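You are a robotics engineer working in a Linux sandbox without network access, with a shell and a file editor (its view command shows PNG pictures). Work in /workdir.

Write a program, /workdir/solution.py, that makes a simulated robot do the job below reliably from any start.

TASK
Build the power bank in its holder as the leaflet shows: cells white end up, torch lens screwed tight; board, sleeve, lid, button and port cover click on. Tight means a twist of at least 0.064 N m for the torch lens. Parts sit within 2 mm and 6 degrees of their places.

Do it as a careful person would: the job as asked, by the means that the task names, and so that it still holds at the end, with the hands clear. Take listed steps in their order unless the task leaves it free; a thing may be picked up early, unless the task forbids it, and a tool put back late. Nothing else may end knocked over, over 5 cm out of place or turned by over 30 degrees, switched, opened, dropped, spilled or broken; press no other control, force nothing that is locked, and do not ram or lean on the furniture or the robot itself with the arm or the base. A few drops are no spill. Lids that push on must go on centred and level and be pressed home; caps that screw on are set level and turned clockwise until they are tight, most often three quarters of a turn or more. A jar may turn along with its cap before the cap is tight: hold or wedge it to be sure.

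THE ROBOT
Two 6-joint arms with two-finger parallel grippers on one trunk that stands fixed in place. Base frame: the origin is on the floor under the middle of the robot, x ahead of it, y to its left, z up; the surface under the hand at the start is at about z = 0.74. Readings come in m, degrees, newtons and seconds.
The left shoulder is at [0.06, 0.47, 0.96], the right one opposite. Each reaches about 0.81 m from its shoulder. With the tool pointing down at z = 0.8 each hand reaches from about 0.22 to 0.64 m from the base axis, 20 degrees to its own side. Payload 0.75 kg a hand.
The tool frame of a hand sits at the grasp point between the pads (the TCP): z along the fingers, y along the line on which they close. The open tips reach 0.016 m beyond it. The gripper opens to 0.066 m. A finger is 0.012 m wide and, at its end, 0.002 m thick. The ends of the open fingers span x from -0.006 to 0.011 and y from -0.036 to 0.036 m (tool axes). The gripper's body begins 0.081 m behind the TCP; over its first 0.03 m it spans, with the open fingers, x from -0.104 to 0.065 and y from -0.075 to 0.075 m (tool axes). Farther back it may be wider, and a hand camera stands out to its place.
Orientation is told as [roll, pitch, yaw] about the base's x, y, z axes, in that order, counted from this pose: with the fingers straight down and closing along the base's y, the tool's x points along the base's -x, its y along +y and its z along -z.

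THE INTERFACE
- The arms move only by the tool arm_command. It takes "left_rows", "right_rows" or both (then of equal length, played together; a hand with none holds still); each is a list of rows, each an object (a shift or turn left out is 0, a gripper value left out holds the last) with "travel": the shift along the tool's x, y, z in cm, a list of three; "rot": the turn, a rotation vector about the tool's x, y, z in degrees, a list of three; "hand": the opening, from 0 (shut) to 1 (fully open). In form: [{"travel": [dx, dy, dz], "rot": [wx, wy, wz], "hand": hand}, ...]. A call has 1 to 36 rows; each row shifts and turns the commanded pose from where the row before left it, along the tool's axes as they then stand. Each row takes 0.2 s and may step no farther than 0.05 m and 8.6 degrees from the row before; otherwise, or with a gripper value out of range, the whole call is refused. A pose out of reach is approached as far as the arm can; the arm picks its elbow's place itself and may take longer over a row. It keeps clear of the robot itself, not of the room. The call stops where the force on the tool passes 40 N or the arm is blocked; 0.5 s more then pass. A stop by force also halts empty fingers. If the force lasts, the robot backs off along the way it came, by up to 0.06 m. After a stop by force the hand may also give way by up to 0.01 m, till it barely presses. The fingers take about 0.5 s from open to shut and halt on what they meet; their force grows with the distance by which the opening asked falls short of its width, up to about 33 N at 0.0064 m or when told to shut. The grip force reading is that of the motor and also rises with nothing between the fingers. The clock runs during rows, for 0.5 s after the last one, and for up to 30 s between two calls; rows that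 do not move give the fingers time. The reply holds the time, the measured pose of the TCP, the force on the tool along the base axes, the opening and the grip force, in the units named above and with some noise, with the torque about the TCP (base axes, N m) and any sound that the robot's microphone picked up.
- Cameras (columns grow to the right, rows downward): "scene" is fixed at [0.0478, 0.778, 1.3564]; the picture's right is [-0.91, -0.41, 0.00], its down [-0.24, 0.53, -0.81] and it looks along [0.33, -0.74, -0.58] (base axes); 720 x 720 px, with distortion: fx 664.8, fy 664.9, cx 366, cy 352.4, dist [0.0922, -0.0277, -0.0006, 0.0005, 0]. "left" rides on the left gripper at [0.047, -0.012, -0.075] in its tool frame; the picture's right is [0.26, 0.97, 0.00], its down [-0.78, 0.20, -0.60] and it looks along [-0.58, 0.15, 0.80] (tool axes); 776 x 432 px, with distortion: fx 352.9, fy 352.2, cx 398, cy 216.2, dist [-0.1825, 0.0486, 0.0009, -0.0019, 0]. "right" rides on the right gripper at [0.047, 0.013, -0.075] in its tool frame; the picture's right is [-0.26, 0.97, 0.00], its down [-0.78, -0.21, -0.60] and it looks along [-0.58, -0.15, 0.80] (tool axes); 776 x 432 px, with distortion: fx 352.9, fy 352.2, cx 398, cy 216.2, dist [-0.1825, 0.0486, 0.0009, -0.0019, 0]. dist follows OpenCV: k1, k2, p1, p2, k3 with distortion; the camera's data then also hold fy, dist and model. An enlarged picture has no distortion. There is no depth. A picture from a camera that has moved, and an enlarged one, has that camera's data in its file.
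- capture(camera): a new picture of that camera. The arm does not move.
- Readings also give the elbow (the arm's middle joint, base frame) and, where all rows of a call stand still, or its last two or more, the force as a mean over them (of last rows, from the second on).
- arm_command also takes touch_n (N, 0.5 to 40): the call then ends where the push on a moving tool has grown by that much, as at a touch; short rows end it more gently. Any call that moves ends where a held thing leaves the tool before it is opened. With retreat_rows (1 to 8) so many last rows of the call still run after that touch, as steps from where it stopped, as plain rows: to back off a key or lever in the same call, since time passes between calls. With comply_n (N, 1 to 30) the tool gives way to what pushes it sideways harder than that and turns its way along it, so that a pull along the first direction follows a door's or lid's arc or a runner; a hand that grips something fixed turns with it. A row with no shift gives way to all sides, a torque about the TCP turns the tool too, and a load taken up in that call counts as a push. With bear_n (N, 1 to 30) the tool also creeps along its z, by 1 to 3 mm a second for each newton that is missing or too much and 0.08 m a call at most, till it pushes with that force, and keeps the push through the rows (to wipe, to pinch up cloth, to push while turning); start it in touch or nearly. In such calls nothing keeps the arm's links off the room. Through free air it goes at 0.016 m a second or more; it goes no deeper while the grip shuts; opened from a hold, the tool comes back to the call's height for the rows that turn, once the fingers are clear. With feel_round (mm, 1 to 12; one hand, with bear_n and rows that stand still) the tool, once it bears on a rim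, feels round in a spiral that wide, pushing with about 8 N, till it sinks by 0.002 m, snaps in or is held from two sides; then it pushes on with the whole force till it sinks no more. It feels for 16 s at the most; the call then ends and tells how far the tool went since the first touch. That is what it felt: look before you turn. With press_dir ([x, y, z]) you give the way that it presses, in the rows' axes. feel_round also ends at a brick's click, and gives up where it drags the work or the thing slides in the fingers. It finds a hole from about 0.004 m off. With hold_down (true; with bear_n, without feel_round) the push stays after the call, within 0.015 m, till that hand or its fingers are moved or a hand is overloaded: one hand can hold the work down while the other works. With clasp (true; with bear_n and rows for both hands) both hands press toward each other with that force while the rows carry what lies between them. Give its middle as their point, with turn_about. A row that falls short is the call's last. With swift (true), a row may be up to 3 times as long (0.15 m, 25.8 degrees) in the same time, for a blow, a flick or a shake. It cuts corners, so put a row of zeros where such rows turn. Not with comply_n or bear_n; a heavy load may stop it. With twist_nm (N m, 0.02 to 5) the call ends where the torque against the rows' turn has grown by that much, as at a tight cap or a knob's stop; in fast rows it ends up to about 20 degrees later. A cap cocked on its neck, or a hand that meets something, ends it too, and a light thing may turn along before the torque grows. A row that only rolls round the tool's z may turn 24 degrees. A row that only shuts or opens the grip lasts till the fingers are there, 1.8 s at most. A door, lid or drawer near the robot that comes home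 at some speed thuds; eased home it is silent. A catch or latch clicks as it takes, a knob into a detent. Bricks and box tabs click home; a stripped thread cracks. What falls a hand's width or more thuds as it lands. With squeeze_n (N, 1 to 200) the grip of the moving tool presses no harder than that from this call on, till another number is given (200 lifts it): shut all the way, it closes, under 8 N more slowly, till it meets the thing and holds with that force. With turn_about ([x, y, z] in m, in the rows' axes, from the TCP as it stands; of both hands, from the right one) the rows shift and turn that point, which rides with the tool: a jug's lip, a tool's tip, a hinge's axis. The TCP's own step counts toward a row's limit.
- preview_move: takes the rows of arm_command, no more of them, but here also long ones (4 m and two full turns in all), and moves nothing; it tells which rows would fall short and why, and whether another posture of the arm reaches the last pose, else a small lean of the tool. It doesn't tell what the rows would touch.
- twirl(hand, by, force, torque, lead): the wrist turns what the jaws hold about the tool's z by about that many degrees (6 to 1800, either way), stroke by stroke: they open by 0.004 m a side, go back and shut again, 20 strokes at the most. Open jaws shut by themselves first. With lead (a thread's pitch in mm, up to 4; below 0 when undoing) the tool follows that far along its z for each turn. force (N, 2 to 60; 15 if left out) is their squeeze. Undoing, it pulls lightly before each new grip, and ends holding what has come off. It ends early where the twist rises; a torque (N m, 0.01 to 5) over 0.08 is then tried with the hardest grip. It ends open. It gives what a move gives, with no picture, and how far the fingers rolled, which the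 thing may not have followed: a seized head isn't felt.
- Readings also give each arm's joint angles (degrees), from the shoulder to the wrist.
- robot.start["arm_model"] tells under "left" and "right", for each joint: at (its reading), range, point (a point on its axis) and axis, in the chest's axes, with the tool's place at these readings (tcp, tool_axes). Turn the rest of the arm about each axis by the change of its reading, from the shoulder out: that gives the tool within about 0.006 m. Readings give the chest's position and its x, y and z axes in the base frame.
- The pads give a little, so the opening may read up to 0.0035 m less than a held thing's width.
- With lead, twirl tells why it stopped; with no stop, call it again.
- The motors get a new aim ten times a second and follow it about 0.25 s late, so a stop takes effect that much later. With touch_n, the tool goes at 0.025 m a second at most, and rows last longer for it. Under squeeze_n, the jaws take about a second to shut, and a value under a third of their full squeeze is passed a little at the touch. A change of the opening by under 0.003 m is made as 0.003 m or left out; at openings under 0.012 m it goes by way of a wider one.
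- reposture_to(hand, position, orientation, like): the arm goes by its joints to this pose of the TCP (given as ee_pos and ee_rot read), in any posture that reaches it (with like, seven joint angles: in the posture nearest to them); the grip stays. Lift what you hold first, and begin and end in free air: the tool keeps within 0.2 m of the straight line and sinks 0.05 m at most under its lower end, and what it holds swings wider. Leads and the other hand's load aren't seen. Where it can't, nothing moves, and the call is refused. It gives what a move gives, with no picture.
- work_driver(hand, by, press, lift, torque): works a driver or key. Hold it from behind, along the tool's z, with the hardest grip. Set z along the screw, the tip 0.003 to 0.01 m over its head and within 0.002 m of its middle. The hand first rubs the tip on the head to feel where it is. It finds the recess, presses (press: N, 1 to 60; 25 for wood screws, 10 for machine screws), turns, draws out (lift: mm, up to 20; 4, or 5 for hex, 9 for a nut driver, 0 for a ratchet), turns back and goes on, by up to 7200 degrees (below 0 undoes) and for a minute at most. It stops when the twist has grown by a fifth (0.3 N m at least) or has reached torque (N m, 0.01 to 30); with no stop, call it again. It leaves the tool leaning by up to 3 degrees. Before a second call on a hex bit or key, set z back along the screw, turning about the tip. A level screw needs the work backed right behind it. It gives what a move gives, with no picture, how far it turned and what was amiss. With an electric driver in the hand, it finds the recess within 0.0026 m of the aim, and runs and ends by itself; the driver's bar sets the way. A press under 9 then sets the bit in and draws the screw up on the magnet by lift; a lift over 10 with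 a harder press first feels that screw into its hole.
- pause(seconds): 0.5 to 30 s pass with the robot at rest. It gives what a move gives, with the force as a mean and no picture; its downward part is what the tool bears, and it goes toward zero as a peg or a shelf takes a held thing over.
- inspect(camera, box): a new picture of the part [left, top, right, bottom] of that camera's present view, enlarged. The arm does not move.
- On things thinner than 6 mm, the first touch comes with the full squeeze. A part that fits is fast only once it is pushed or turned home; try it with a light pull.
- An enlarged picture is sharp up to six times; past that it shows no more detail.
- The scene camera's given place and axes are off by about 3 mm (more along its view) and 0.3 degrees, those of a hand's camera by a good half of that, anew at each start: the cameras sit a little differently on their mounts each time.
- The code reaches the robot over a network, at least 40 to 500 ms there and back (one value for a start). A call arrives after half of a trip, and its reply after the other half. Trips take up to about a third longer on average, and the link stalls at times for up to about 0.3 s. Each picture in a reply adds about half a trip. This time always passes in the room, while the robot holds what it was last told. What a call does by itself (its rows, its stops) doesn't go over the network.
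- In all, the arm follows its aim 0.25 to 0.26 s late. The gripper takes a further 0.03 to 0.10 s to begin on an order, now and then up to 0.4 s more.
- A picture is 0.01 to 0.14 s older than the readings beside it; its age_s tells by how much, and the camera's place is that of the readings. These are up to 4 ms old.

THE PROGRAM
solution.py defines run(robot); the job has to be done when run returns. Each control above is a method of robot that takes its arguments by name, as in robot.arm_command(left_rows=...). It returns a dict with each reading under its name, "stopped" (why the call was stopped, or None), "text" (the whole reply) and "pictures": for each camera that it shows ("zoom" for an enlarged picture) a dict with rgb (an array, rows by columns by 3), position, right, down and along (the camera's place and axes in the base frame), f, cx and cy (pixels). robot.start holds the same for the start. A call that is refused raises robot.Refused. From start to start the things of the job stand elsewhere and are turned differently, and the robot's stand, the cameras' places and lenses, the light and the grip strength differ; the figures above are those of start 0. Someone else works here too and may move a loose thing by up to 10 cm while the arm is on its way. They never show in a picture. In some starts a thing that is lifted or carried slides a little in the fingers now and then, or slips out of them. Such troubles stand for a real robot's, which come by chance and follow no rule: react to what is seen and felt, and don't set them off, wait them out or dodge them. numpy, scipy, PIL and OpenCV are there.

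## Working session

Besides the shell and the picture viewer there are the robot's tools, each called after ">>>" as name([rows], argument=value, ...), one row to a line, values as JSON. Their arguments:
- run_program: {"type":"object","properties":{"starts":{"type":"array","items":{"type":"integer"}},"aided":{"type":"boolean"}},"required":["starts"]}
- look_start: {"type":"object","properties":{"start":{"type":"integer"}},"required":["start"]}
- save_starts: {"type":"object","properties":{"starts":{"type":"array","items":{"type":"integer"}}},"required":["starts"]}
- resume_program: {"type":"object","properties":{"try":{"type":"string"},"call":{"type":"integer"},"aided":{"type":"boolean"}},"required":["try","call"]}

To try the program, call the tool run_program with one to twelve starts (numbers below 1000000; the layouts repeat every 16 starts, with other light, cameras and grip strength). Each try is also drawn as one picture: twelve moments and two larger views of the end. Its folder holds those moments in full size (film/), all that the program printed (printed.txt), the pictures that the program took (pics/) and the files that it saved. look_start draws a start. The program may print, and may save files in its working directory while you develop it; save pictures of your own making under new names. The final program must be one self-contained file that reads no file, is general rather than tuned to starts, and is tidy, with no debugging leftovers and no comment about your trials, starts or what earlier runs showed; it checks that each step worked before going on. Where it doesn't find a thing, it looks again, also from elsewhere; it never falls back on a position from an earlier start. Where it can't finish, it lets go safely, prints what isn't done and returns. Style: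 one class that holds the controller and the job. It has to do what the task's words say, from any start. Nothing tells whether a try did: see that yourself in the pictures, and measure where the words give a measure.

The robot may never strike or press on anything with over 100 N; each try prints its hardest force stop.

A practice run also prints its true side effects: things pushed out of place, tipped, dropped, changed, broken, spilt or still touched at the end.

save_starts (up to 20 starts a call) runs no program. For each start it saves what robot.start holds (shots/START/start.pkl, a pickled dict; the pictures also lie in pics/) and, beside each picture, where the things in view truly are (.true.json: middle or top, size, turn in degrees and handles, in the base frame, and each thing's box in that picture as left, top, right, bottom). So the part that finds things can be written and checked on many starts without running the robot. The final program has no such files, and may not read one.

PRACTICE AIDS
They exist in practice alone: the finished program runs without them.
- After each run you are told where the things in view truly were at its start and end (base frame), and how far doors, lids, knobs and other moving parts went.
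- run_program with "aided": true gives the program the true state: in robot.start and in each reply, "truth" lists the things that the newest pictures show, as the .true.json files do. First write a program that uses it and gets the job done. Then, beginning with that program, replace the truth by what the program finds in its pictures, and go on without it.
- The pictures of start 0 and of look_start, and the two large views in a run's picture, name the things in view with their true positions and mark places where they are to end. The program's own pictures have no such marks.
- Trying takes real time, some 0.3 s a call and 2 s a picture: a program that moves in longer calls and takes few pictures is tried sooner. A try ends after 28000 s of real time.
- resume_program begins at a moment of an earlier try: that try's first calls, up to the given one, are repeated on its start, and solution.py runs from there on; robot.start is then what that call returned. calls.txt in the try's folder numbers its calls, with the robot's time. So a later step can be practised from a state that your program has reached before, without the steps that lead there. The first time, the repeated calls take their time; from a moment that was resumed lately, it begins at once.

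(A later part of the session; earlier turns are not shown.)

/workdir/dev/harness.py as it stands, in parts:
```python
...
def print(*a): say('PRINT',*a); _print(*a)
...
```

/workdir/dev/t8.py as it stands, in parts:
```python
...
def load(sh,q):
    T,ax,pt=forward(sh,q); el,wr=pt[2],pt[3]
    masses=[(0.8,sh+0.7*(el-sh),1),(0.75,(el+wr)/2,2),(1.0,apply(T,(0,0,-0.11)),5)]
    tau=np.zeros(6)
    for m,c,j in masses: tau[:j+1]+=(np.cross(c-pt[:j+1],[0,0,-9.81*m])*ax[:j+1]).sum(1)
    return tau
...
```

```bash
cd /workdir; cat src/g_job.py
```

```text
    # ------------------------------------------------------------ planning

    def gaps(self, T, opening, solids):
        """How far the fingers and the gripper's body stay from the solids and the table, as shares of what they need."""
        fingers, body = apply(T, finger_points(opening)), apply(T, BODY_POINTS)
        return np.array([min(clearance(fingers, solids), fingers[:, 2].min() - TABLE + 0.005) / 0.0015,
                         min(clearance(body, solids), body[:, 2].min() - TABLE) / 0.006])

    def stance_cost(self, arm, T, opening, solids, rise):
        """What it costs to stand at T and rise from there; infinite where the arm can't or would touch something."""
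        spare = min(self.spare(arm, T), self.spare(arm, shifted(T, rise * UP)))
        q = joints_for(arm.shoulder, T)
        if spare < SPARE or abs(q[3]) > 75 * DEG or not 12 * DEG < q[4] < 118 * DEG or abs(q[5]) > 167 * DEG:
            return np.inf
        gaps = self.gaps(T, opening, solids)
        return np.inf if gaps.min() < 1 else reach_cost(spare) + np.sum(3 / gaps ** 2) + 0.1 * q[5] ** 2

    def stances(self, arm, part, task=None, ignore=()):
        """For each grip, the cost and pose of the best stance where a task lets go of the part, or else where it stands."""
        where, rise = part.pose, 0.02
        if task:
            where, rise = shifted(self.goal(task), max(task.leave, 0) * UP), task.top + 0.008 - max(task.leave, 0)
        solids = self.solids([part, *ignore], where[:3, 3], 0.22) + self.fixtures
        found = []
        for grip, holds in zip(grips_of(part.kind), holds_of(part.kind)):
            tools = where @ holds
            tools = tools[(spare_reach(arm.shoulder, wrist_of(tools)) > 0) & (tools[:, 2, 2] < -0.4)]
            if task and task.base.kind != "table" and not grip.precise:
                tools = []
            costs = [self.stance_cost(arm, T, grip.opening, solids, rise) for T in tools]
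            found.append((min(costs), tools[np.argmin(costs)]) if costs else (np.inf, None))
        return found

    def best_carry(self, arm, part, task, starts, ends):
        """The cheapest grip with which one arm takes the part from the one set of stances to the other."""
        grips = grips_of(part.kind)
        costs = [grip.cost + start[0] + end[0] for grip, start, end in zip(grips, starts, ends)]
        best = int(np.argmin(costs))
        return Record(cost=costs[best], arm=arm, part=part, task=task, grip=grips[best], pick=starts[best][1], place=ends[best][1])

    def free_spots(self, part):
        """The poses in which a part could stand on the bare table, in the middle of the bench."""
        length, width, _ = KINDS[part.kind].size
        front = self.all_of("holder")[0].pose[0, 3] - 0.21
        rim = raised(oblong(length + 16, width + 16, -0.8, step=8)[0], 0) * MM
        area = np.vstack([rim * share for share in (1, 0.65, 0.3)])
        yaws = [0.0] if KINDS[part.kind].turns == ROUND else np.arange(0, 2 * np.pi / KINDS[part.kind].turns, 15 * DEG)
        spots = np.array([flat_pose(x, y, TABLE, yaw) for x in front + np.arange(0.03, 0.3, 0.02) for y in np.arange(-0.24, 0.37, 0.02) for yaw in yaws])
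        cells = np.round((np.einsum("sij,pj->spi", spots[:, :2, :3], area) + spots[:, None, :2, 3] - PLAN[0, 0]) / PLAN_STEP).astype(int)
        return np.array([spot for spot in spots[self.bare[cells[..., 0], cells[..., 1]].all(1)]
                         if clearance(apply(spot, area) + 0.005 * UP, self.solids([part], spot[:3, 3], 0.09) + self.fixtures) > 0.002])

    def relay(self, part, starts, ends, limit, ignore=(), keep_clear=None):
        """The first half of the cheapest way by a stop on the table, with the cost of the whole."""
        best, spots = Record(cost=limit, arm=None), self.free_spots(part)
        if not len(spots):
            return best
        wrists = np.einsum("sij,gtj->sgti", spots[:, :3, :3], wrist_of(holds_of(part.kind))) + spots[:, None, None, :3, 3]
        reach = [reach_cost(spare_reach(arm.shoulder, wrists).max(-1) - 0.005) + [grip.cost for grip in grips_of(part.kind)] for arm in self.arms]
        first, second = (np.array([(r + [cost for cost, _ in each]).min(1) for r, each in zip(reach, stances)]) for stances in (starts, ends))
        hopes = first.min(0) + second.min(0) + RELAY_COST
        if keep_clear is not None:
            hopes[np.linalg.norm(spots[:, None, :2, 3] - keep_clear[:, :2], axis=-1).min(1) < KINDS[part.kind].size[0] * MM / 2 + 0.03] = np.inf
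        for _ in range(10):
            index = hopes.argmin()
            if hopes[index] + 1 >= best.cost:
                break
            giver, taker = first[:, index].argmin(), second[:, index].argmin()
            task = Record(base=Record(kind="table", pose=np.eye(4)), offset=spots[index], **vars(RECIPES["table"]))
            there = {k: self.stances(self.arms[k], part, task, ignore) for k in {giver, taker}}
            carry = self.best_carry(self.arms[giver], part, task, starts[giver], there[giver])
            carry.then = self.best_carry(self.arms[taker], part, task, there[taker], ends[taker])
            carry.cost += RELAY_COST + carry.then.cost
            best = carry if carry.cost < best.cost else best
            hopes[(np.linalg.norm(spots[:, :2, 3] - spots[index, :2, 3], axis=1) < 0.03) & (spots[:, :2, 0] @ spots[index, :2, 0] > 0.9)] = np.inf
        return best

    def cheapest(self, part, task, ignore=()):
        """The best first carry toward a part's place, direct or by a stop on the table."""
        starts = [self.stances(arm, part, None, ignore) for arm in self.arms]
        ends = [self.stances(arm, part, task, ignore) for arm in self.arms]
        direct = min((self.best_carry(arm, part, task, *pair) for arm, *pair in zip(self.arms, starts, ends)), key=lambda c: c.cost)
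        direct.then = direct
        if direct.cost < RELAY_COST + 1:
            return direct
        relay = self.relay(part, starts, ends, direct.cost, ignore)
        return direct if relay.arm is None else relay

    def plan(self, part, task):
        """The next carry that helps a part to its place: of the part itself, or of one that stands in its way."""
        carry = self.cheapest(part, task)
        if carry.cost < np.inf:
            return carry
        loose = [thing for thing in self.things if thing.kind in ("cell", "sleeve", "deep", "shallow", "lid") and not thing.built]
        wish = self.cheapest(part, task, loose)
        if wish.cost < np.inf:
            needs = [(wish.pick, wish.grip.opening), (wish.then.place, wish.then.grip.opening)]
            keep_clear = np.vstack([apply(T, np.vstack([finger_points(opening), BODY_POINTS])) for T, opening in needs])
            gaps = [min(self.gaps(T, opening, placed_solids(thing)).min() for T, opening in needs) for thing in loose]
            for thing in [loose[k] for k in np.argsort(gaps) if gaps[k] < 1 and loose[k] is not part]:
                anywhere = [[(0.0, None)] * len(grips_of(thing.kind))] * 2
                carry = self.relay(thing, [self.stances(arm, thing) for arm in self.arms], anywhere, np.inf, keep_clear=keep_clear)
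                if carry.arm:
                    return carry
        raise RuntimeError(f"no hand can bring the {part.kind} to its place")

    # ------------------------------------------------------------ handling

    def goal(self, task):
        """The level pose at which a task's part is to end."""
        entry = task.base.pose @ shifted(task.offset, task.top * UP)
        return flat_pose(*(entry[:3, 3] - task.top * UP), yaw_of(entry))

    def attach(self, arm, part, grip):
        part.in_hand = inverse(self.tool(arm)) @ part.pose
        part.in_hand[1, 3] -= apply(part.in_hand, grip.middle)[1]
        arm.held, arm.grip = part, grip
        self.forget(part.slot, spread_of((1.5, 1, 1.5), (1.5, 3, 2)))

    def detach(self, arm, spread):
        part = arm.held
        part.pose, part.in_hand, arm.held = self.tool(arm) @ part.in_hand, None, None
        self.forget(part.slot, spread)

    def approach(self, arm, goal, opening=None):
        """Goes to a pose by way of a look from above it; goal gives that pose as the map has it."""
        room = TABLE + 0.085 - apply(goal(), self.outline_points(arm, FULL_OPENING))[:, 2].min()
        self.travel(arm, self.in_reach(arm, shifted(goal(), max(room, 0) * UP)), opening)
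        self.look(arm)
        if room > 0.01:
            self.slide(arm, goal())
            self.look(arm)

    def confirm(self, arm, thing):
        """Makes sure that the last picture showed a thing, looking again from a little higher if it didn't."""
        if not (thing.seen and thing.seen.good):
            self.slide(arm, self.in_reach(arm, shifted(self.tool(arm), 0.02 * UP)))
            self.look(arm)
        if not (thing.seen and thing.seen.good):
            raise RuntimeError(f"the {thing.kind} isn't where it should be")

    def rehearse(self, carry):
        """Looks at a part's place with the empty hand, as the part will hide it."""
        hold = inverse(self.goal(carry.task)) @ carry.place
        self.make_room(carry.arm)
        self.approach(carry.arm, lambda: shifted(self.goal(carry.task) @ hold, (carry.task.top + 0.015) * UP), FULL_OPENING)

    def pick(self, carry):
        arm, grip, part = carry.arm, carry.grip, carry.part
        hold = inverse(part.pose) @ carry.pick

        def above(height):
            T = shifted(part.pose @ hold, height * UP)
            return pose(carry.pick[:3, :3], T[:3, 3]) if KINDS[part.kind].turns == ROUND and tilt_of(part.pose) < 1 else T

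        self.make_room(arm)
        self.approach(arm, lambda: above(0.035), grip.opening)
        self.confirm(arm, part)
        self.slide(arm, above(0.006))
        self.look(arm)
        self.steer(arm, above(0), (1.7, grip.leeway, 1.3, 1.8), tries=12)
        self.set_fingers(arm, 0)
        if abs(self.reply[arm.name + "_width"] + 0.0012 - grip.width) > 0.003:
            self.set_fingers(arm, grip.opening)
            raise RuntimeError(f"the fingers missed the {part.kind}")
        self.attach(arm, part, grip)
        self.slide(arm, shifted(self.tool(arm), 0.035 * UP))
        self.look(arm)
        self.confirm(arm, part)

    def tool_for(self, arm, goal, like):
        """The tool's pose that puts the held part at its goal, in the symmetric way that is most like a given pose."""
        tools = [goal @ turn @ inverse(arm.held.in_hand) for turn in symmetries(arm.held.kind)]
        best = min(tools, key=lambda T: np.linalg.norm(difference(T, like)[3:]))
        if KINDS[arm.held.kind].turns == ROUND:
            best = goal @ flat_pose(0, 0, 0, difference(like, best)[5]) @ inverse(goal) @ best
        return best

    def above(self, carry, height):
        """The tool's pose that holds the part so high over its goal."""
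        return self.tool_for(carry.arm, shifted(self.goal(carry.task), height * UP), carry.place)

    def height(self, carry):
        """How far the held part stands above its goal."""
        return carry.arm.held.pose[2, 3] - self.goal(carry.task)[2, 3]

    def hover(self, carry, height):
        """Takes a look with the held part at a height above its goal."""
        self.slide(carry.arm, self.above(carry, height), 0.006)
        self.look(carry.arm)

    def land(self, carry, height, offset=0.0):
        """Sets the held part down on what it meets at a height above its goal; gives how far off it stands."""
        arm, point = carry.arm, carry.part.in_hand[:3, 3]
        goal = shifted(self.above(carry, height), offset)
        self.tap(arm, goal, point, depth=0.004)
        return self.miss(arm, goal, point) * LEVEL

    def lower(self, carry, to):
        """Lowers the held part step by step to a height above its goal; tells whether nothing stood in its way."""
        stalls = 0
        while (height := self.height(carry)) > to + 0.002 and stalls < 2:
            self.slide(carry.arm, self.above(carry, max(height - 0.006, to - 0.002)), 0.003)
            stalls = stalls + 1 if self.height(carry) > height - 0.002 else 0
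        return stalls < 2

    def enter(self, carry, rim, depth):
        """Works the held part past a rim and on down to a depth, both as heights above its goal, trying ever farther round."""
        for attempt in range(36):
            if attempt % 6 == 0:
                self.hover(carry, rim + 0.006)
            miss = self.land(carry, rim, rot_z(2.4 * attempt)[:, 0] * 0.3 * MM * np.sqrt(max(attempt - 2, 0)))
            if self.height(carry) > rim - SUNK:
                self.correct(carry.arm, miss, carry.part.in_hand[:3, 3])
            elif self.lower(carry, depth):
                return
            else:
                self.hover(carry, rim + 0.006)
        raise RuntimeError(f"the {carry.part.kind} doesn't go in")

    def centre(self, carry, height):
        """Sets the held part down again and again till it stands right over its goal."""
        for attempt in range(30):
            if attempt % 6 == 0:
                self.hover(carry, height + 0.006)
            miss = self.land(carry, height)
            if np.abs(miss / slack_scale(carry.task.slack)).max() < 1 + attempt / 20:
                return
            self.correct(carry.arm, miss, carry.part.in_hand[:3, 3])
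        raise RuntimeError(f"the {carry.part.kind} can't be centred")

    def push(self, arm, force, point):
        """Presses straight down on a point, harder step by step, till something snaps in."""
        for level in np.arange(force % 7 + 7, force + 1, 7):
            q = self.joints(arm)
            strain = jacobian(arm.shoulder, q, apply(self.reading(arm), point))[:3].T @ (-level * UP) / STIFFNESS
            if self.snapped or self.send(arm, [self.aim_for(arm, q + strain, np.clip(2 * strain / looseness(arm.shoulder, q)[1], -1, 1))] * 3):
                break
        self.send(arm, [self.aim_for(arm, self.joints(arm))] * 2)
        for thing in self.things:
            if thing.built:
                self.loosen(thing, spread_of(0.3, 0.3))

    def seat(self, carry):
        """Brings the held part to where it is let go."""
        arm, task = carry.arm, carry.task
        self.approach(arm, lambda: self.above(carry, task.top + 0.015))
        self.confirm(arm, arm.held)
        for rim, depth in zip(task.rims, [rim + 0.005 for rim in task.rims[1:]] + [task.leave if task.touch is None else task.touch + 0.005]):
            self.enter(carry, rim, depth)
        if task.touch is not None:
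            self.centre(carry, task.touch)
        elif not task.rims:
            self.hover(carry, task.leave + 0.004)
            self.steer(arm, self.above(carry, task.leave), task.slack, arm.held.in_hand[:3, 3], 30)

    def release(self, carry):
        arm, part = carry.arm, carry.arm.held
        self.set_fingers(arm, arm.grip.opening - 0.002)
        arm.held = part.in_hand = None
        self.rest_on(part, carry.task)
        self.slide(arm, shifted(self.tool(arm), 0.03 * UP))
        self.look(arm)
        self.confirm(arm, part)

    def rest_on(self, part, task):
        """Enters a part in the map as standing in its place, about as surely as what it stands on."""
        part.pose = self.goal(task)
        self.forget(part.slot, 0)
        if task.base.kind != "table":
            L = lever(task.base.pose[:3, 3], part.pose[:3, 3])
            self.spread[part.slot, :] = L @ self.spread[task.base.slot, :]
            self.spread[:, part.slot] = self.spread[:, task.base.slot] @ L.T
        self.loosen(part, spread_of((1.5, 1.5, 2), (1.5, 1.5, 1.5)))

    # ------------------------------------------------------------ the job

    def recover(self, part):
        """Lets go, and finds out anew where a part is."""
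        for arm in self.arms:
            if arm.held:
                self.detach(arm, spread_of(3, 3))
                self.set_fingers(arm, arm.grip.opening - 0.002)
        self.remove(part)
        self.search(part.kind, part.pose[:3, 3])

    def loose_part(self, kind):
        while not any(not thing.built for thing in self.all_of(kind)):
            self.search(kind)
        holder = self.all_of("holder")[0].pose[:3, 3]
        return min((thing for thing in self.all_of(kind) if not thing.built), key=lambda t: np.linalg.norm(t.pose[:3, 3] - holder))

    def install(self, kind, base, at):
        task = Record(base=self.all_of(base)[0], offset=pose(None, np.array(at) * MM), **vars(RECIPES[kind]))
        troubles = 0
        for _ in range(14):
            part = self.loose_part(kind)
            try:
                carry = self.plan(part, task)
                part = carry.part
                self.watched = [part, task.base]
                if carry.task is task and kind != "cell":
                    self.rehearse(carry)
                self.pick(carry)
                self.seat(carry)
                if carry.task is task:
                    self.fasten(carry)
                self.release(carry)
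                if carry.task is task:
                    self.finish(part, carry)
                    part.built = True
                    return
            except RuntimeError as trouble:
                print(f"Trying again: {trouble}.")
                self.recover(part)
                troubles += 1
                if troubles > 3:
                    break
        raise LookupError(f"the {kind} couldn't be fitted")

    def fasten(self, carry):
        """Pushes the held part home, if it can be done by its grip."""
        for attempt in range(4 if carry.task.button is None else 1):
            if self.snapped or not carry.task.force or carry.task.leave > 0.002:
                return
            if attempt:
                self.centre(carry, carry.task.touch)
            self.push(carry.arm, carry.task.force, carry.part.in_hand[:3, 3])

    def swing(self, arm, T, axis, solids):
        """The poses through which the tool can turn clockwise about an upright axis, from T on."""
        path = []
        for angle in np.arange(1, 25) * -5 * DEG:
            turned = pose(None, axis) @ flat_pose(0, 0, 0, angle) @ pose(None, -axis) @ T
            if self.stance_cost(arm, turned, 0.036, solids, 0.008) == np.inf:
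                break
            path.append(turned)
        return path

    def best_stroke(self, arm, part):
        """The grip, and the pose to begin at, for the longest stroke that turns a round part."""
        solids = self.solids([part], part.pose[:3, 3], 0.22) + self.fixtures
        strokes = []
        for grip, holds in zip(grips_of(part.kind), holds_of(part.kind)):
            tools = part.pose @ holds[::-1]
            costs = np.array([self.stance_cost(arm, T, grip.opening, solids, 0.008) for T in tools])
            for first, T in enumerate(tools):
                worst = np.maximum.accumulate(np.roll(costs, -first)[:9])
                strokes.append((min(worst + grip.cost - np.arange(9) * 1.5), len(strokes), grip, T))
        return min(strokes)[2:]

    def screw(self, carry):
        """Turns the held part clockwise, stroke by stroke, till it is tight."""
        arm, part = carry.arm, carry.part
        solids = self.solids([part], part.pose[:3, 3], 0.22) + self.fixtures
        stops = 0
        for stroke in range(30):
            start, axis = self.tool(arm), self.goal(carry.task)[:3, 3]
            path = self.swing(arm, shifted(self.above_at(carry, start), -0.002 * UP), axis, solids)
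            stopped = path and self.follow(arm, path, twist_nm=TWIST, squeeze_n=SCREW_SQUEEZE)
            stops = stops + 1 if stopped and abs(difference(self.tool(arm), start)[5]) < 40 * DEG else 0
            self.let_go(arm)
            if stops == 2:
                return
            self.look(arm)
            grip, T = self.best_stroke(arm, part)
            hold = inverse(part.pose) @ T
            self.slide(arm, shifted(self.tool(arm), 0.012 * UP))
            self.slide(arm, shifted(T, 0.012 * UP))
            self.look(arm)
            self.steer(arm, pose(T[:3, :3], (part.pose @ hold)[:3, 3]), (1, 1.5, 1, 5))
            self.set_fingers(arm, 0)
            self.attach(arm, part, grip)
        raise RuntimeError(f"the {part.kind} doesn't get tight")

    def finish(self, part, carry):
        """Presses a part home with the shut fingers, unless it has clicked."""
        arm, task = carry.arm, carry.task
        if not task.force or carry.clicked or task.button is None:
            return
        R = self.tool(arm)[:3, :3]
        point = TIP_MIDDLE + (-TIP_HALF_WIDTH * np.clip(R[2, 0] / 0.1, -1, 1), 0, 0)

        def above(height):
            return pose(R, apply(part.pose, task.button) + height * UP - R @ point)

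        self.slide(arm, above(0.02), opening=0)
        self.look(arm)
        self.slide(arm, above(0.008), 0.006)
        self.steer(arm, above(0.004), (1, 1.5, 2, 3), point)
        self.tap(arm, above(0), point, depth=0.003)
        carry.clicked = self.push(arm, task.force, point)
        self.slide(arm, shifted(self.tool(arm), 0.035 * UP), opening=0)
        self.set_fingers(arm, FULL_OPENING)
        self.loosen(part, spread_of((0.5, 0.5, 2), (2, 2, 0.5)))
        self.look(arm)

    def build(self):
        for arm in self.arms:
            self.anchor(arm)
        self.survey(SIGNS)
        if self.missing("holder"):
            self.search("holder")
        holder = self.all_of("holder")[0]
        holder.pose = holder.pose @ flat_pose(0, 0, 0, np.pi * (holder.pose[1, 0] > 0))
        for kind, base, at in STEPS:
            self.install(kind, base, at)
        for arm in self.arms:
            self.park(arm)


def run(robot):
    Builder(robot).build()
```

```bash
cd /workdir; cat src/c_vision.py; cat dev/harness.py
```

```text
# ---------------------------------------------------------------- fitting shapes to pictures

EDGE_NOISE, EDGE_BLOAT = 0.7, 0.25
WIDE_SEARCH = 0.008


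def make_view(picture, screens):
    """A picture with the solids (camera axes) that block its sight."""
    rgb = np.ascontiguousarray(picture["rgb"], np.uint8)
    return Record(rgb=rgb, f=np.array([picture["f"], picture.get("fy", picture["f"])]),
                  centre=np.array([picture["cx"], picture["cy"]]), dist=np.array(picture.get("dist", np.zeros(5)), float),
                  size=np.array(rgb.shape[1::-1]), pose=None, screens=screens, tones=None)


def to_pixels(view, local):
    """Pixels of points in the camera's axes; those outside the lens's field land far outside the picture."""
    xy = local[..., :2] / np.maximum(local[..., 2:], 1e-4)
    x, y = xy[..., 0], xy[..., 1]
    k1, k2, p1, p2, k3 = view.dist
    r = np.minimum(x * x + y * y, 3.0)
    gain = 1 + r * (k1 + r * (k2 + r * k3))
    bent = np.stack([x * gain + 2 * p1 * x * y + p2 * (r + 2 * x * x), y * gain + p1 * (r + 2 * y * y) + 2 * p2 * x * y], -1)
    return np.clip(bent * view.f + view.centre, -9999, 9999)


def to_rays(view, pixels):
    """The directions of pixels in the camera's axes."""
    rays = np.concatenate([(pixels - view.centre) / view.f, np.ones(pixels.shape[:-1] + (1,))], -1)
    for _ in range(12):
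        rays[..., :2] += (pixels - to_pixels(view, rays)) / view.f
    return unit(rays)


def project(view, points):
    return to_pixels(view, apply(inverse(view.pose), points))


def in_picture(view, pixels, border=2):
    return ((pixels >= border) & (pixels <= view.size - 1 - border)).all(-1)


def sample(image, pixels):
    flat = pixels.reshape(-1, 2).astype(np.float32)
    columns = 512
    grid = np.zeros((-(-len(flat) // columns) * columns or columns, 2), np.float32)
    grid[:len(flat)] = flat
    out = cv2.remap(image, grid.reshape(-1, columns, 2), None, cv2.INTER_LINEAR, borderMode=cv2.BORDER_REPLICATE)
    return out.reshape(len(grid), -1)[:len(flat)].reshape(pixels.shape[:-1] + image.shape[2:])


def placed_solids(body, grow=0.0):
    R, p = body.pose[:3, :3], body.pose[:3, 3]
    return [(s.normals @ R.T, s.offsets + grow + s.normals @ R.T @ p) for s in body.shape if s.kind == "solid"]


def clearance(points, solids):
    """About how far the nearest point stays from the solids; below 0 where one is inside."""
    return min([(points @ normals.T - offsets).max(1).min() for normals, offsets in solids], default=1.0)


def blocked(points, eye, solids):
    """Whether the line from each point to the eye passes through one of the convex solids."""
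    hidden = np.zeros(len(points), bool)
    for normals, offsets in solids:
        start, end = points @ normals.T - offsets, normals @ eye - offsets
        near = ~((start > 0) & (end > 0)).any(1) & ~hidden
        if near.any():
            start = start[near]
            with np.errstate(divide="ignore", invalid="ignore"):
                t = start / (start - end)
            hidden[near] = np.where(start > 0, t, 0).max(1) < np.where(end > 0, t, 1).min(1)
    return hidden


def out_of_sight(view, points, solids):
    return blocked(points, view.pose[:3, 3], solids) | blocked(apply(inverse(view.pose), points), np.zeros(3), view.screens)


def outline(view, body, others=()):
    """The points of a body's edges that the other solids leave in view, with their pixels, outward directions and tints."""
    eye = apply(inverse(body.pose), view.pose[:3, 3])
    found = []
    for number, piece in enumerate(body.shape):
        if piece.kind == "edge":
            sight = unit(eye - piece.point)
            facing, other = (sight * piece.face).sum(1) > 0.04, (sight * piece.other).sum(1) > 0
            for crease, tint in enumerate(piece.tints):
                rows = np.flatnonzero(facing & (other == bool(crease)))
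                if tint is not None and len(rows):
                    found.append((piece.point[rows], piece.out[rows], np.cross(piece.face[rows], piece.out[rows]), tint, number, rows))
        elif piece.kind == "flank":
            toward = raised((eye - piece.axis)[:, :2], 0)
            cosine = np.minimum(piece.radius / np.linalg.norm(toward, axis=1, keepdims=True), 1)
            for sign in (1, -1):
                out = unit(toward) * cosine + sign * np.cross(UP, unit(toward)) * np.sqrt(1 - cosine ** 2)
                rows = np.flatnonzero((cosine[:, 0] < 0.8) & ((out * np.sign(piece.axis))[:, :2] > -0.05).all(1))
                if len(rows):
                    found.append(((piece.axis + piece.radius * out)[rows], out[rows], np.tile(UP, (len(rows), 1)), piece.tints[0], number, rows))
    if not found:
        return None
    local, out, along = (np.vstack([f[k] for f in found]) for k in range(3))
    tint = np.vstack([np.tile(f[3], (len(f[0]), 1)) for f in found]).astype(np.float32)
    piece = np.concatenate([np.full(len(f[0]), f[4]) for f in found])
    row = np.concatenate([f[5] for f in found])
    points = apply(body.pose, local)
    pixels = project(view, points)
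    keep = ~blocked(points, view.pose[:3, 3], placed_solids(body, -0.2 * MM))
    whole = keep.sum()
    keep &= in_picture(view, pixels, 4)
    keep[keep] = ~out_of_sight(view, points[keep], others)
    if not keep.any():
        return None
    local, out, along, pixels = local[keep], out[keep], along[keep], pixels[keep]
    tangent = unit(project(view, apply(body.pose, local + 1e-5 * along)) - pixels)
    normal = np.c_[-tangent[:, 1], tangent[:, 0]]
    normal *= np.sign((normal * (project(view, apply(body.pose, local + 1e-5 * out)) - pixels)).sum(1))[:, None]
    return Record(local=local, pixels=pixels, normal=normal, tint=tint[keep], piece=piece[keep], row=row[keep], out=out, whole=whole)


def find_edges(view, edges, reach):
    """How far along its normal each edge truly lies, in pixels, and how sure that is (0 to 1)."""
    steps = np.arange(-np.ceil(reach) - 2, np.ceil(reach) + 2.1, 0.5)
    tangent = np.c_[-edges.normal[:, 1], edges.normal[:, 0]]
    line = edges.pixels[:, None] + steps[:, None] * edges.normal[:, None]
    profile = sum(sample(view.rgb, line + k * tangent[:, None]).astype(np.float32) for k in (-1, 0, 1)) / 3
    level = (np.log(profile + 12) * edges.tint[:, None]).sum(-1)
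    drop = level[:, :-4] - level[:, 4:]
    peak = (drop[:, 1:-1] >= drop[:, :-2]) & (drop[:, 1:-1] > drop[:, 2:])
    merit = np.where(peak, np.sqrt(np.clip(drop[:, 1:-1], 0, 0.6)), 0) * np.exp(-0.5 * (steps[3:-3] / (0.7 * reach)) ** 2)
    rows = np.arange(len(profile))
    best = merit.argmax(1) + 1
    change = profile[:, :-4] - profile[:, 4:]
    slope = (change * change[rows, best][:, None]).sum(-1)
    around = np.clip(best[:, None] + np.arange(-1, 2), 1, slope.shape[1] - 2)
    top = around[rows, slope[rows[:, None], around].argmax(1)]
    a, b, c = (slope[rows, top + k] for k in (-1, 0, 1))
    offset = steps[top + 2] + 0.5 * np.clip(0.5 * (c - a) / np.maximum(2 * b - a - c, 1e-6), -1, 1)
    return offset, np.clip((drop[rows, best] - 0.03) / 0.07, 0, 1) * (merit.max(1) > 0)


def edge_motion(view, points, normal):
    """How each edge moves along its normal, in pixels, as its point shifts along the outer axes."""
    pixels = project(view, points)
    return np.stack([((project(view, points + 1e-6 * e) - pixels) * normal).sum(1) * 1e6 for e in np.eye(3)], 1)


def fit(view, body, others, expected, spread, reaches=(5, 3, 2)):
    """Moves a body from where it stands till its edges lie on those in the picture.

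    Gives its pose and covariance, how many edge points are in sight and the share of them that was found.
    """
    body = Record(shape=body.shape, pose=body.pose)
    firmness = np.linalg.inv(spread)
    for reach in reaches:
        edges = outline(view, body, others)
        if edges is None:
            return Record(pose=expected, twist=np.zeros(6), surprise=0.0, spread=spread, count=0, whole=1, share=0.0)
        offset, sure = find_edges(view, edges, reach)
        goal = (edges.pixels * edges.normal).sum(1) + offset
        groups = (edges.piece[:, None] == np.unique(edges.piece)).astype(float)
        bloat = np.zeros(groups.shape[1])
        for scale in (0.6 * reach, 0.4 * reach, 0.3 * reach):
            points = apply(body.pose, edges.local)
            miss = goal - (project(view, points) * edges.normal).sum(1)
            motion = edge_motion(view, points, edges.normal)
            J = np.c_[motion, np.cross(points - body.pose[:3, 3], motion)]
            for _ in range(2):
                left = miss - groups @ bloat
                weight = sure / (1 + (left / scale) ** 2) ** 2 / EDGE_NOISE ** 2
                hold = weight @ groups + 1 / EDGE_BLOAT ** 2
                bloat = (weight * miss) @ groups / hold
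            shared = (J * weight[:, None]).T @ groups
            H = (J * weight[:, None]).T @ J - (shared / hold) @ shared.T + firmness
            pull = J.T @ (weight * miss) - shared @ bloat + firmness @ difference(expected, body.pose)
            body.pose = nudged(body.pose, np.linalg.solve(H, pull))
    twist = difference(body.pose, expected)
    return Record(pose=body.pose, twist=twist, surprise=twist @ firmness @ twist, spread=np.linalg.inv(H), count=len(left),
                  whole=edges.whole, share=((sure > 0.3) & (np.abs(left) < 1.0)).mean())


def shift_scores(view, edges, radius):
    """How well the edges lie on the picture's for each shift of up to radius pixels."""
    pixels = np.round(edges.pixels).astype(int)
    low, high = np.maximum(pixels.min(0) - radius - 5, 0), pixels.max(0) + radius + 6
    logs = np.log(view.rgb[low[1]:high[1], low[0]:high[0]] + np.float32(12))
    score = np.zeros((2 * radius + 1, 2 * radius + 1), np.float32)
    for tint in np.unique(edges.tint, axis=0):
        level = cv2.GaussianBlur(cv2.transform(logs, tint[None]), (0, 0), 0.8)
        dx, dy = cv2.Sobel(level, cv2.CV_32F, 1, 0) / 8, cv2.Sobel(level, cv2.CV_32F, 0, 1) / 8
        soft = np.sqrt(dx ** 2 + dy ** 2 + 0.04 ** 2)
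        slope = cv2.copyMakeBorder(cv2.GaussianBlur(cv2.merge([dx / soft, dy / soft]), (0, 0), 1.5), *[radius] * 4, cv2.BORDER_CONSTANT, value=0)
        rows = (edges.tint == tint).all(1)
        for (u, v), normal in zip(pixels[rows] - low, edges.normal[rows].astype(np.float32)):
            score -= slope[v:v + 2 * radius + 1, u:u + 2 * radius + 1] @ normal
    return score / (len(pixels) + 5)


def rough_fits(view, body, others, spread):
    """The few poses, within the given spread, at which the body's edges lie about on those in the picture."""
    turn = np.sqrt(spread[5, 5])
    steps = int(2.2 * turn / (4 * DEG))
    peaks = []
    for angle in np.arange(-steps, steps + 1) * 4 * DEG:
        guess = Record(shape=body.shape, pose=nudged(body.pose, spread[5] / spread[5, 5] * angle))
        edges = outline(view, guess, others)
        if edges is None:
            continue
        rest = spread - np.outer(spread[5], spread[5]) / (spread[5, 5] + (2 * DEG) ** 2)
        middle = apply(guess.pose, edges.local.mean(0))
        J = edge_motion(view, np.array([middle, middle]), np.eye(2)) @ lever(guess.pose[:3, 3], middle)[:3]
        scatter = J @ rest @ J.T + np.eye(2)
        radius = int(min(3.5 * np.sqrt(np.linalg.eigvalsh(scatter)[1]), 90))
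        if radius < 6 and not steps:
            break
        shifts = np.stack(np.meshgrid(*[np.arange(-radius, radius + 1.0)] * 2), -1)
        surprise = (shifts @ np.linalg.inv(scatter) * shifts).sum(-1) + (angle / turn) ** 2
        score = shift_scores(view, edges, radius) * np.exp(-0.02 * surprise)
        for _ in range(3 if np.trace(spread[:3, :3]) > WIDE_SEARCH ** 2 else 1):
            shift = shifts.reshape(-1, 2)[score.argmax()]
            peaks.append((score.max(), nudged(guess.pose, rest @ J.T @ np.linalg.solve(scatter, shift))))
            score[np.linalg.norm(shifts - shift, axis=-1) < 8] = -1
    poses = []
    for score, T in sorted(peaks, key=lambda peak: -peak[0]):
        if score > 0.65 * max(peak[0] for peak in peaks) and all(np.linalg.norm((T - P)[:3, 3]) > WIDE_SEARCH for P in poses):
            poses.append(T)
    return poses[:3] or [body.pose]


# ---------------------------------------------------------------- the gripper

TIP = 0.016
TIP_MIDDLE = np.array([0.0025, 0.0, TIP])
TIP_HALF_WIDTH = 0.0055
FULL_OPENING = 0.066


def finger_solids(opening, grow=1.5 * MM):
    """Each finger as two convex solids in the tool's axes."""
    solids = []
    for sign in (1, -1):
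        for planes in (
                [((0, 0, 1), (0, 0, TIP)), ((0, 0, -1), (0, 0, -0.081)),
                 ((0, -1, -0.07), (0, -1.2 * MM, TIP)), ((0, 1, 0.45), (0, 0.8 * MM, TIP)), ((0, 1, 0), (0, 0.026, 0)),
                 ((1, 0, 0.30), (0.008, 0, TIP)), ((-1, 0, 0.30), (-0.003, 0, TIP))],
                [((0, 0, 1), (0, 0, -0.038)), ((0, 0, -1), (0, 0, -0.081)), ((0, -1, 0), (0, 0.003, 0)),
                 ((0, 1, 0), (0, 0.026, 0)), ((1, 0, 0), (0.032, 0, 0)), ((1, 0, 0.9), (0.024, 0, -0.038)),
                 ((-1, 0, 0), (-0.030, 0, 0))]):
            normals = unit([n for n, _ in planes]) * (1, sign, 1)
            points = (np.array([p for _, p in planes]) + (0, opening / 2, 0)) * (1, sign, 1)
            solids.append((normals, (normals * points).sum(1) + grow))
    return solids


def finger_screens(opening, mount):
    return [(n @ mount[:3, :3], d - n @ mount[:3, 3]) for n, d in finger_solids(opening)]



def finger_points(opening):
    points = []
    for back in (0, 0.004, 0.009, 0.015, 0.023, 0.032, 0.043, 0.055, 0.07, 0.085):
        half, thick = min(TIP_HALF_WIDTH + 0.29 * back + 0.008 * (back > 0.06), 0.031), min(0.002 + 0.42 * back, 0.026)
        points += [(TIP_MIDDLE[0] + x * half, side * (opening / 2 + y), TIP - back)
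                   for x in (-1, 0, 1) for y in (0, thick) for side in (1, -1)]
    return np.array(points)


def grid_points(xs, ys, zs):
    return np.stack(np.meshgrid(xs, ys, zs), -1).reshape(-1, 3) * MM


BODY_POINTS = np.vstack([
    grid_points((-25, 0, 25), np.linspace(-76, 76, 11), (-81, -112)),
    grid_points((36, 52, 68), (-30, -15, 0, 15, 30), (-70, -88, -106)),
    grid_points((-50, -68, -86, -104), (-24, -8, 8, 24), (-102,)),
    grid_points((-115,), (-24, -8, 8, 24), (-125, -150, -175)),
    grid_points((-45, 45), (-40, 0, 40), (-130, -165, -200, -240))])

import pickle,time,os,json,traceback
np.set_printoptions(suppress=True,precision=2,linewidth=200)
U6=np.r_[[1000]*3,[1/DEG]*3]
LOG=[None]
def say(*a):
    if LOG[0] is None: LOG[0]=open('log.txt','w')
    LOG[0].write(' '.join(map(str,a))+'\n'); LOG[0].flush()
_print=print
def print(*a): say('PRINT',*a); _print(*a)
def fmt(v): return '['+' '.join('%.1f'%x for x in v)+']'
def fp(T): return fmt(np.r_[T[:3,3]*1000,rotation_vector(T[:3,:3]@rot_z(-yaw_of(T)))[:2]/DEG,yaw_of(T)/DEG])
class Proxy:
    def __init__(s,robot,n=0): s.r=robot; s.start=robot.start; s.n=n; s.Refused=robot.Refused; s.tape=open('tape.pkl','wb'); s.keep('start',{},robot.start)
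    def keep(s,name,kw,r):
        r=dict(r); r['pictures']={k:{a:b for a,b in p.items() if a!='rgb'} for k,p in r.get('pictures',{}).items()}
        pickle.dump((s.n,name,kw,r),s.tape); s.tape.flush()
    def __getattr__(s,name):
        def call(**kw):
            r=getattr(s.r,name)(**kw); s.n+=1; s.keep(name,kw,r)
            extra=[l for l in r.get('text','').split('\n') if l and not l.startswith(('left_','right_','chest','t:','left joints','right joints','stops so far'))]
            if extra and name not in('capture','inspect'): say('   !',s.n,extra)
            return r
        return call
def cpu(): return time.process_time()
class Traced(Builder):
    VERBOSE=False
    def t(s): return '%d %.0fs'%(s.robot.n,s.reply['t'])
    def look(s,arm,*a,**k):
        v=super().look(arm,*a,**k)
        if s.things: say(s.t(),'look',arm.name[0],' '.join('%s%s:%d/%.2f/%.0f'%(t.kind,'' if t.seen.good else '?',t.seen.count,t.seen.share,t.seen.surprise) for t in s.things if t.seen and (t is arm.held or t is s.cur or t.seen.count>25 and (not t.seen.good or t.seen.surprise>15))),'hand'+fmt(difference(inverse(arm.held.in_hand),arm.held.in_hand0)*U6) if arm.held else '')
        s.snap(arm,v); return v
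    cur=None
    def snap(s,arm,v):
        with open('views.pkl','ab') as f: pickle.dump((s.robot.n,arm.name,v.pose,s.reply[arm.name+'_width'],nudged(arm.mount,arm.error[MOUNT]),[(t.kind,t.pose,t.seen and t.seen.good,t is arm.held) for t in s.things]),f)
    def attach(s,arm,part,*a):
        super().attach(arm,part,*a); part.in_hand0=inverse(part.in_hand); say(s.t(),'attach',part.kind,'width %.1f'%(s.reply[arm.name+'_width']*1000),s.reply[arm.name+'_gripper_force'])
    def steer(s,arm,goal,slack,point=TIP_MIDDLE,*a,**k):
        s.watch=(goal,point); s.misses=[]; n=s.robot.n; r=super().steer(arm,goal,slack,point,*a,**k); s.watch=None; say(s.t(),'steer',' '.join(s.misses)); return r
    def correct(s,arm,miss,point):
        if s.watch: s.misses.append(fmt(miss*U6))
        super().correct(arm,miss,point)
    watch=None; carry=None
    def send(s,arm,*a,**k):
        r=super().send(arm,*a,**k); s.trace(arm); return r
    def trace(s,arm):
        if s.watch is None and s.carry is not None and arm is s.carry.arm:
            if arm.held:
                D=inverse(s.goal(s.carry.task))@arm.held.pose
                if D[2,3]<s.carry.task.top+0.002 and np.hypot(*D[:2,3])<0.01: say('    f',s.robot.n,fp(D),'F',fmt(s.reply[arm.name+'_ft_force']))
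    def plan(s,part,task):
        c0=cpu(); s.cur=part; c=s.carry=super().plan(part,task)
        say(s.t(),'PLAN',part.kind,fp(part.pose),c.arm.name,'direct' if c.task is task else 'relay '+fp(c.task.offset),'cost %.1f lean %.0f at'%(c.cost,c.grip.lean/DEG),fmt(c.grip.middle*1000),'cpu %.1f'%(cpu()-c0)); return c
    def release(s,carry):
        part=carry.arm.held; super().release(carry); say(s.t(),'REL',part.kind,fp(inverse(s.goal(carry.task))@part.pose),'sd',fmt(np.sqrt(np.diag(part.seen.spread))*U6))
    def finish(s,part,carry):
        super().finish(part,carry)
        if carry.task.force: say(s.t(),'FIN',part.kind,carry.clicked,fp(inverse(s.goal(carry.task))@part.pose))
    def survey(s,*a,**k):
        super().survey(*a,**k); say(s.t(),'SURVEY',' '.join('%s%s'%(t.kind,(t.pose[:2,3]*1000).round().astype(int)) for t in s.things),'MISSING',[k for k in SIGNS if s.missing(k)])
    def install(s,kind,*a):
        s.checkpoint(kind); super().install(kind,*a)
    def checkpoint(s,name):
        d={k:v for k,v in s.__dict__.items() if k not in('robot','reply')}
        pickle.dump((s.robot.n,d,{k:v for k,v in s.reply.items() if k!='pictures'}),open('ck_%s.pkl'%name,'wb'))
    @classmethod
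    def resume(cls,robot,path):
        n,d,reply=pickle.load(open(path,'rb')); s=cls.__new__(cls); s.__dict__.update(d); s.robot=Proxy(robot,n); s.reply=reply
        for t in s.things: t.shape=SHAPES[t.kind]
        return s
    def report(s):
        for a in s.arms: say(a.name,'err',fmt(a.error[JOINTS]/DEG),fmt(a.error[BASE]*U6),fmt(a.error[DRIFT]*U6),fmt(a.error[MOUNT]*U6))
def run(robot):
    s=Traced(Proxy(robot))
    try: s.build()
    except Exception: say(traceback.format_exc()); _print('FAILED at',s.t())
    s.checkpoint('end'); s.report()
```

```bash
cd /workdir; ls runs | tr '\n' ' '; echo; ls runs/026_start16; grep -il "twirl" runs/*/calls.txt; python3 - <<'E'
import json,glob
f=sorted(glob.glob('shots/0/**/*.true.json',recursive=True))
print(f)
for t in json.load(open(f[0])):
    print({k:v for k,v in t.items() if k!='box'}) if not t.get('name','').startswith('cell') else None
E
```

```text
002_start0 003_start1 004_start1 005_start1 006_start1 006_start12 006_start13 006_start9 007_start1 008_start1 008_start9 009_start1 010_start1 011_start1 012_start1 013_start1 014_start1 015_start1 016_start1 017_start1 018_start1 019_start16 019_start18 019_start19 019_start20 019_start21 019_start23 019_start24 019_start26 019_start27 019_start29 020_start16 020_start18 020_start19 020_start24 020_start29 020_start30 021_start16 021_start18 021_start19 021_start24 021_start29 021_start30 022_start18 022_start19 023_start18 024_start18 025_start18 025_start19 026_start16 026_start18 026_start29 026_start30 
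calls.txt
ck_blue.pkl
ck_board.pkl
ck_cell.pkl
ck_deep.pkl
ck_end.pkl
ck_red.pkl
ck_shallow.pkl
ck_sleeve.pkl
film
film.png
log.txt
pics
printed.txt
solution.py
tape.pkl
views.pkl
runs/021_start18/calls.txt
['shots/0/pics/000_left.true.json', 'shots/0/pics/000_right.true.json', 'shots/0/pics/000_scene.true.json']Traceback (most recent call last):
  File "<stdin>", line 5, in <module>
AttributeError: 'str' object has no attribute 'get'
```

```bash
cd /workdir; python3 - <<'E'
import json,glob
d=json.load(open('shots/0/pics/000_scene.true.json'))
print(type(d), list(d)[:30])
for k,v in d.items():
    if isinstance(v,list):
        for t in v: print(t)
    else: print(k,v)
E
grep -n -i -B3 -A6 "twirl" runs/021_start18/calls.txt | head -40; grep -n -i "lens\|twirl\|tight" runs/021_start18/log.txt | head -30
```

```text
<class 'dict'> ['time_s', 'things']
time_s 0.0
{'name': 'blue contact plate', 'centre': [0.34, -0.058, 0.752], 'size': [0.106, 0.043, 0.002], 'yaw': -89.0, 'tilt': 0, 'foot_top_z': [0.751, 0.753], 'box': [390, 321, 438, 361]}
{'name': 'deep cell frame', 'centre': [0.35, 0.19, 0.752], 'size': [0.107, 0.044, 0.024], 'yaw': -177.0, 'tilt': 0, 'foot_top_z': [0.74, 0.764], 'box': [297, 407, 385, 462]}
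{'name': 'round cell', 'centre': [0.535, 0.416, 0.776], 'size': [0.018, 0.018, 0.065], 'yaw': -88.0, 'tilt': 0, 'foot_top_z': [0.744, 0.809], 'box': [90, 470, 118, 514]}
{'name': 'round cell', 'centre': [0.536, 0.38, 0.776], 'size': [0.018, 0.018, 0.065], 'yaw': -88.0, 'tilt': 0, 'foot_top_z': [0.744, 0.809], 'box': [113, 449, 139, 492]}
{'name': 'round cell', 'centre': [0.537, 0.344, 0.776], 'size': [0.018, 0.018, 0.065], 'yaw': -88.0, 'tilt': 0, 'foot_top_z': [0.744, 0.809], 'box': [133, 430, 157, 471]}
{'name': 'round cell', 'centre': [0.538, 0.308, 0.776], 'size': [0.018, 0.018, 0.065], 'yaw': -88.0, 'tilt': 0, 'foot_top_z': [0.744, 0.809], 'box': [153, 412, 174, 451]}
{'name': 'round cell', 'centre': [0.55, 0.151, 0.772], 'size': [0.018, 0.018, 0.065], 'yaw': 78.0, 'tilt': 0, 'foot_top_z': [0.74, 0.805], 'box': [220, 347, 238, 390]}
{'name': 'round cell', 'centre': [0.347, 0.423, 0.772], 'size': [0.018, 0.018, 0.065], 'yaw': -90.0, 'tilt': 0, 'foot_top_z': [0.74, 0.805], 'box': [231, 533, 256, 586]}
{'name': 'round cell', 'centre': [0.356, 0.298, 0.772], 'size': [0.018, 0.018, 0.065], 'yaw': 173.0, 'tilt': 0, 'foot_top_z': [0.74, 0.805], 'box': [287, 452, 305, 500]}
{'name': 'round cell', 'centre': [0.499, 0.343, 0.776], 'size': [0.018, 0.018, 0.065], 'yaw': -88.0, 'tilt': 0, 'foot_top_z': [0.744, 0.809], 'box': [160, 438, 184, 480]}
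{'name': 'round cell', 'centre': [0.5, 0.307, 0.776], 'size': [0.018, 0.018, 0.065], 'yaw': -88.0, 'tilt': 0, 'foot_top_z': [0.744, 0.809], 'box': [179, 420, 201, 460]}
{'name': 'round cell', 'centre': [0.378, 0.129, 0.772], 'size': [0.018, 0.018, 0.065], 'yaw': 15.0, 'tilt': 0, 'foot_top_z': [0.74, 0.805], 'box': [335, 368, 348, 412]}
{'name': 'shallow cell frame', 'centre': [0.323, -0.335, 0.746], 'size': [0.107, 0.044, 0.011], 'yaw': -71.0, 'tilt': 0, 'foot_top_z': [0.74, 0.751], 'box': [463, 254, 490, 288]}
{'name': 'red contact plate', 'centre': [0.428, -0.056, 0.756], 'size': [0.1, 0.038, 0.01], 'yaw': -89.0, 'tilt': 0, 'foot_top_z': [0.751, 0.761], 'box': [341, 311, 386, 347]}
{'name': 'charger board', 'centre': [0.516, -0.054, 0.754], 'size': [0.096, 0.038, 0.014], 'yaw': -89.0, 'tilt': 0, 'foot_top_z': [0.747, 0.761], 'box': [293, 299, 339, 334]}
{'name': 'power bank sleeve', 'centre': [0.536, -0.285, 0.781], 'size': [0.114, 0.051, 0.082], 'yaw': 13.0, 'tilt': 0, 'foot_top_z': [0.74, 0.822], 'box': [330, 216, 394, 271]}
641-641 923.3 s arm_command
642-642 924.9 s arm_command
643-643 925.0 s capture
644:644 991.3 s twirl
645-645 992.5 s arm_command
646-646 993.8 s arm_command
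647-647 993.9 s capture
648-648 995.5 s arm_command
649-649 995.6 s capture
650-650 999.5 s arm_command
1:46 45s SURVEY deep[348  69] blue[302 -81] red[390 -81] holder[432  94] shallow[ 337 -241] sleeve[ 553 -277] lid[ 428 -321] board[ 487 -140] cell[364 179] cell[284 300] cell[504 204] cell[451 311] cell[449 348] cell[412 347] cell[414 273] cell[453 275] cell[448 384] cell[414 310] lens[356 340] button[321 198] cover[620 343] MISSING ['rack']
330:623 890s PLAN lens [354.0 339.4 740.0 -0.2 0.3 -0.2] left direct cost 0.3 lean 0 at [0.0 0.0 8.0] cpu 0.8
331:627 906s look l lens:72/0.99/0 
332:629 908s look l lens:72/0.99/1 
333:631 910s look l lens:72/0.99/1 
335:633 912s attach lens width 26.3 27.2
336:635 914s look l lens:57/0.84/0 hand[-0.0 -0.4 -0.1 -0.6 -0.6 0.0]
337:637 919s look l holder?:35/0.14/2 sleeve?:140/0.24/15 lens:57/0.74/0 cover?:70/0.36/3 hand[0.0 -0.5 -0.1 -0.4 -0.3 0.0]
339:639 921s look l holder?:35/0.20/2 sleeve?:157/0.55/30 lid?:68/0.18/13 lens:57/0.65/0 cover?:69/0.36/2 hand[-0.1 -0.4 -0.1 -1.0 -1.1 0.0]
342:643 925s look l holder?:37/0.22/2 sleeve?:124/0.26/17 lens:57/0.65/0 cover?:54/0.20/5 hand[-0.1 -0.4 0.1 -1.1 -1.3 0.0]
345:647 994s look l holder?:34/0.53/13 sleeve?:157/0.22/7 lid:134/0.57/20 lens?:68/0.10/13 cover?:96/0.47/1 
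346:649 996s look l holder?:48/0.35/13 sleeve?:134/0.19/8 lid?:155/0.54/3 lens?:72/0.10/12 
347:PRINT Trying again: the lens isn't where it should be.
373:700 1047s SURVEY deep[430  93] blue[431  93] red[430  94] holder[426  97] sleeve[430  93] lid[430  94] cell[440  51] cell[419  73] cell[441  72] cell[419  52] cell[420 114] cell[420  94] cell[441  93] cell[441 114] cell[421 136] cell[440 135] button[319 198] cover[617 343] shallow[430  94] board[429  94] MISSING ['rack', 'lens']
396:746 1100s SURVEY deep[430  93] blue[431  93] red[430  94] holder[426  96] sleeve[430  93] lid[430  94] cell[440  51] cell[419  73] cell[441  72] cell[419  52] cell[420 114] cell[420  94] cell[441  93] cell[441 114] cell[421 136] cell[440 135] button[319 198] cover[617 343] shallow[430  94] board[429  94] MISSING ['rack', 'lens']
409:RuntimeError: the lens isn't where it should be
431:LookupError: the lens is nowhere to be seen
```

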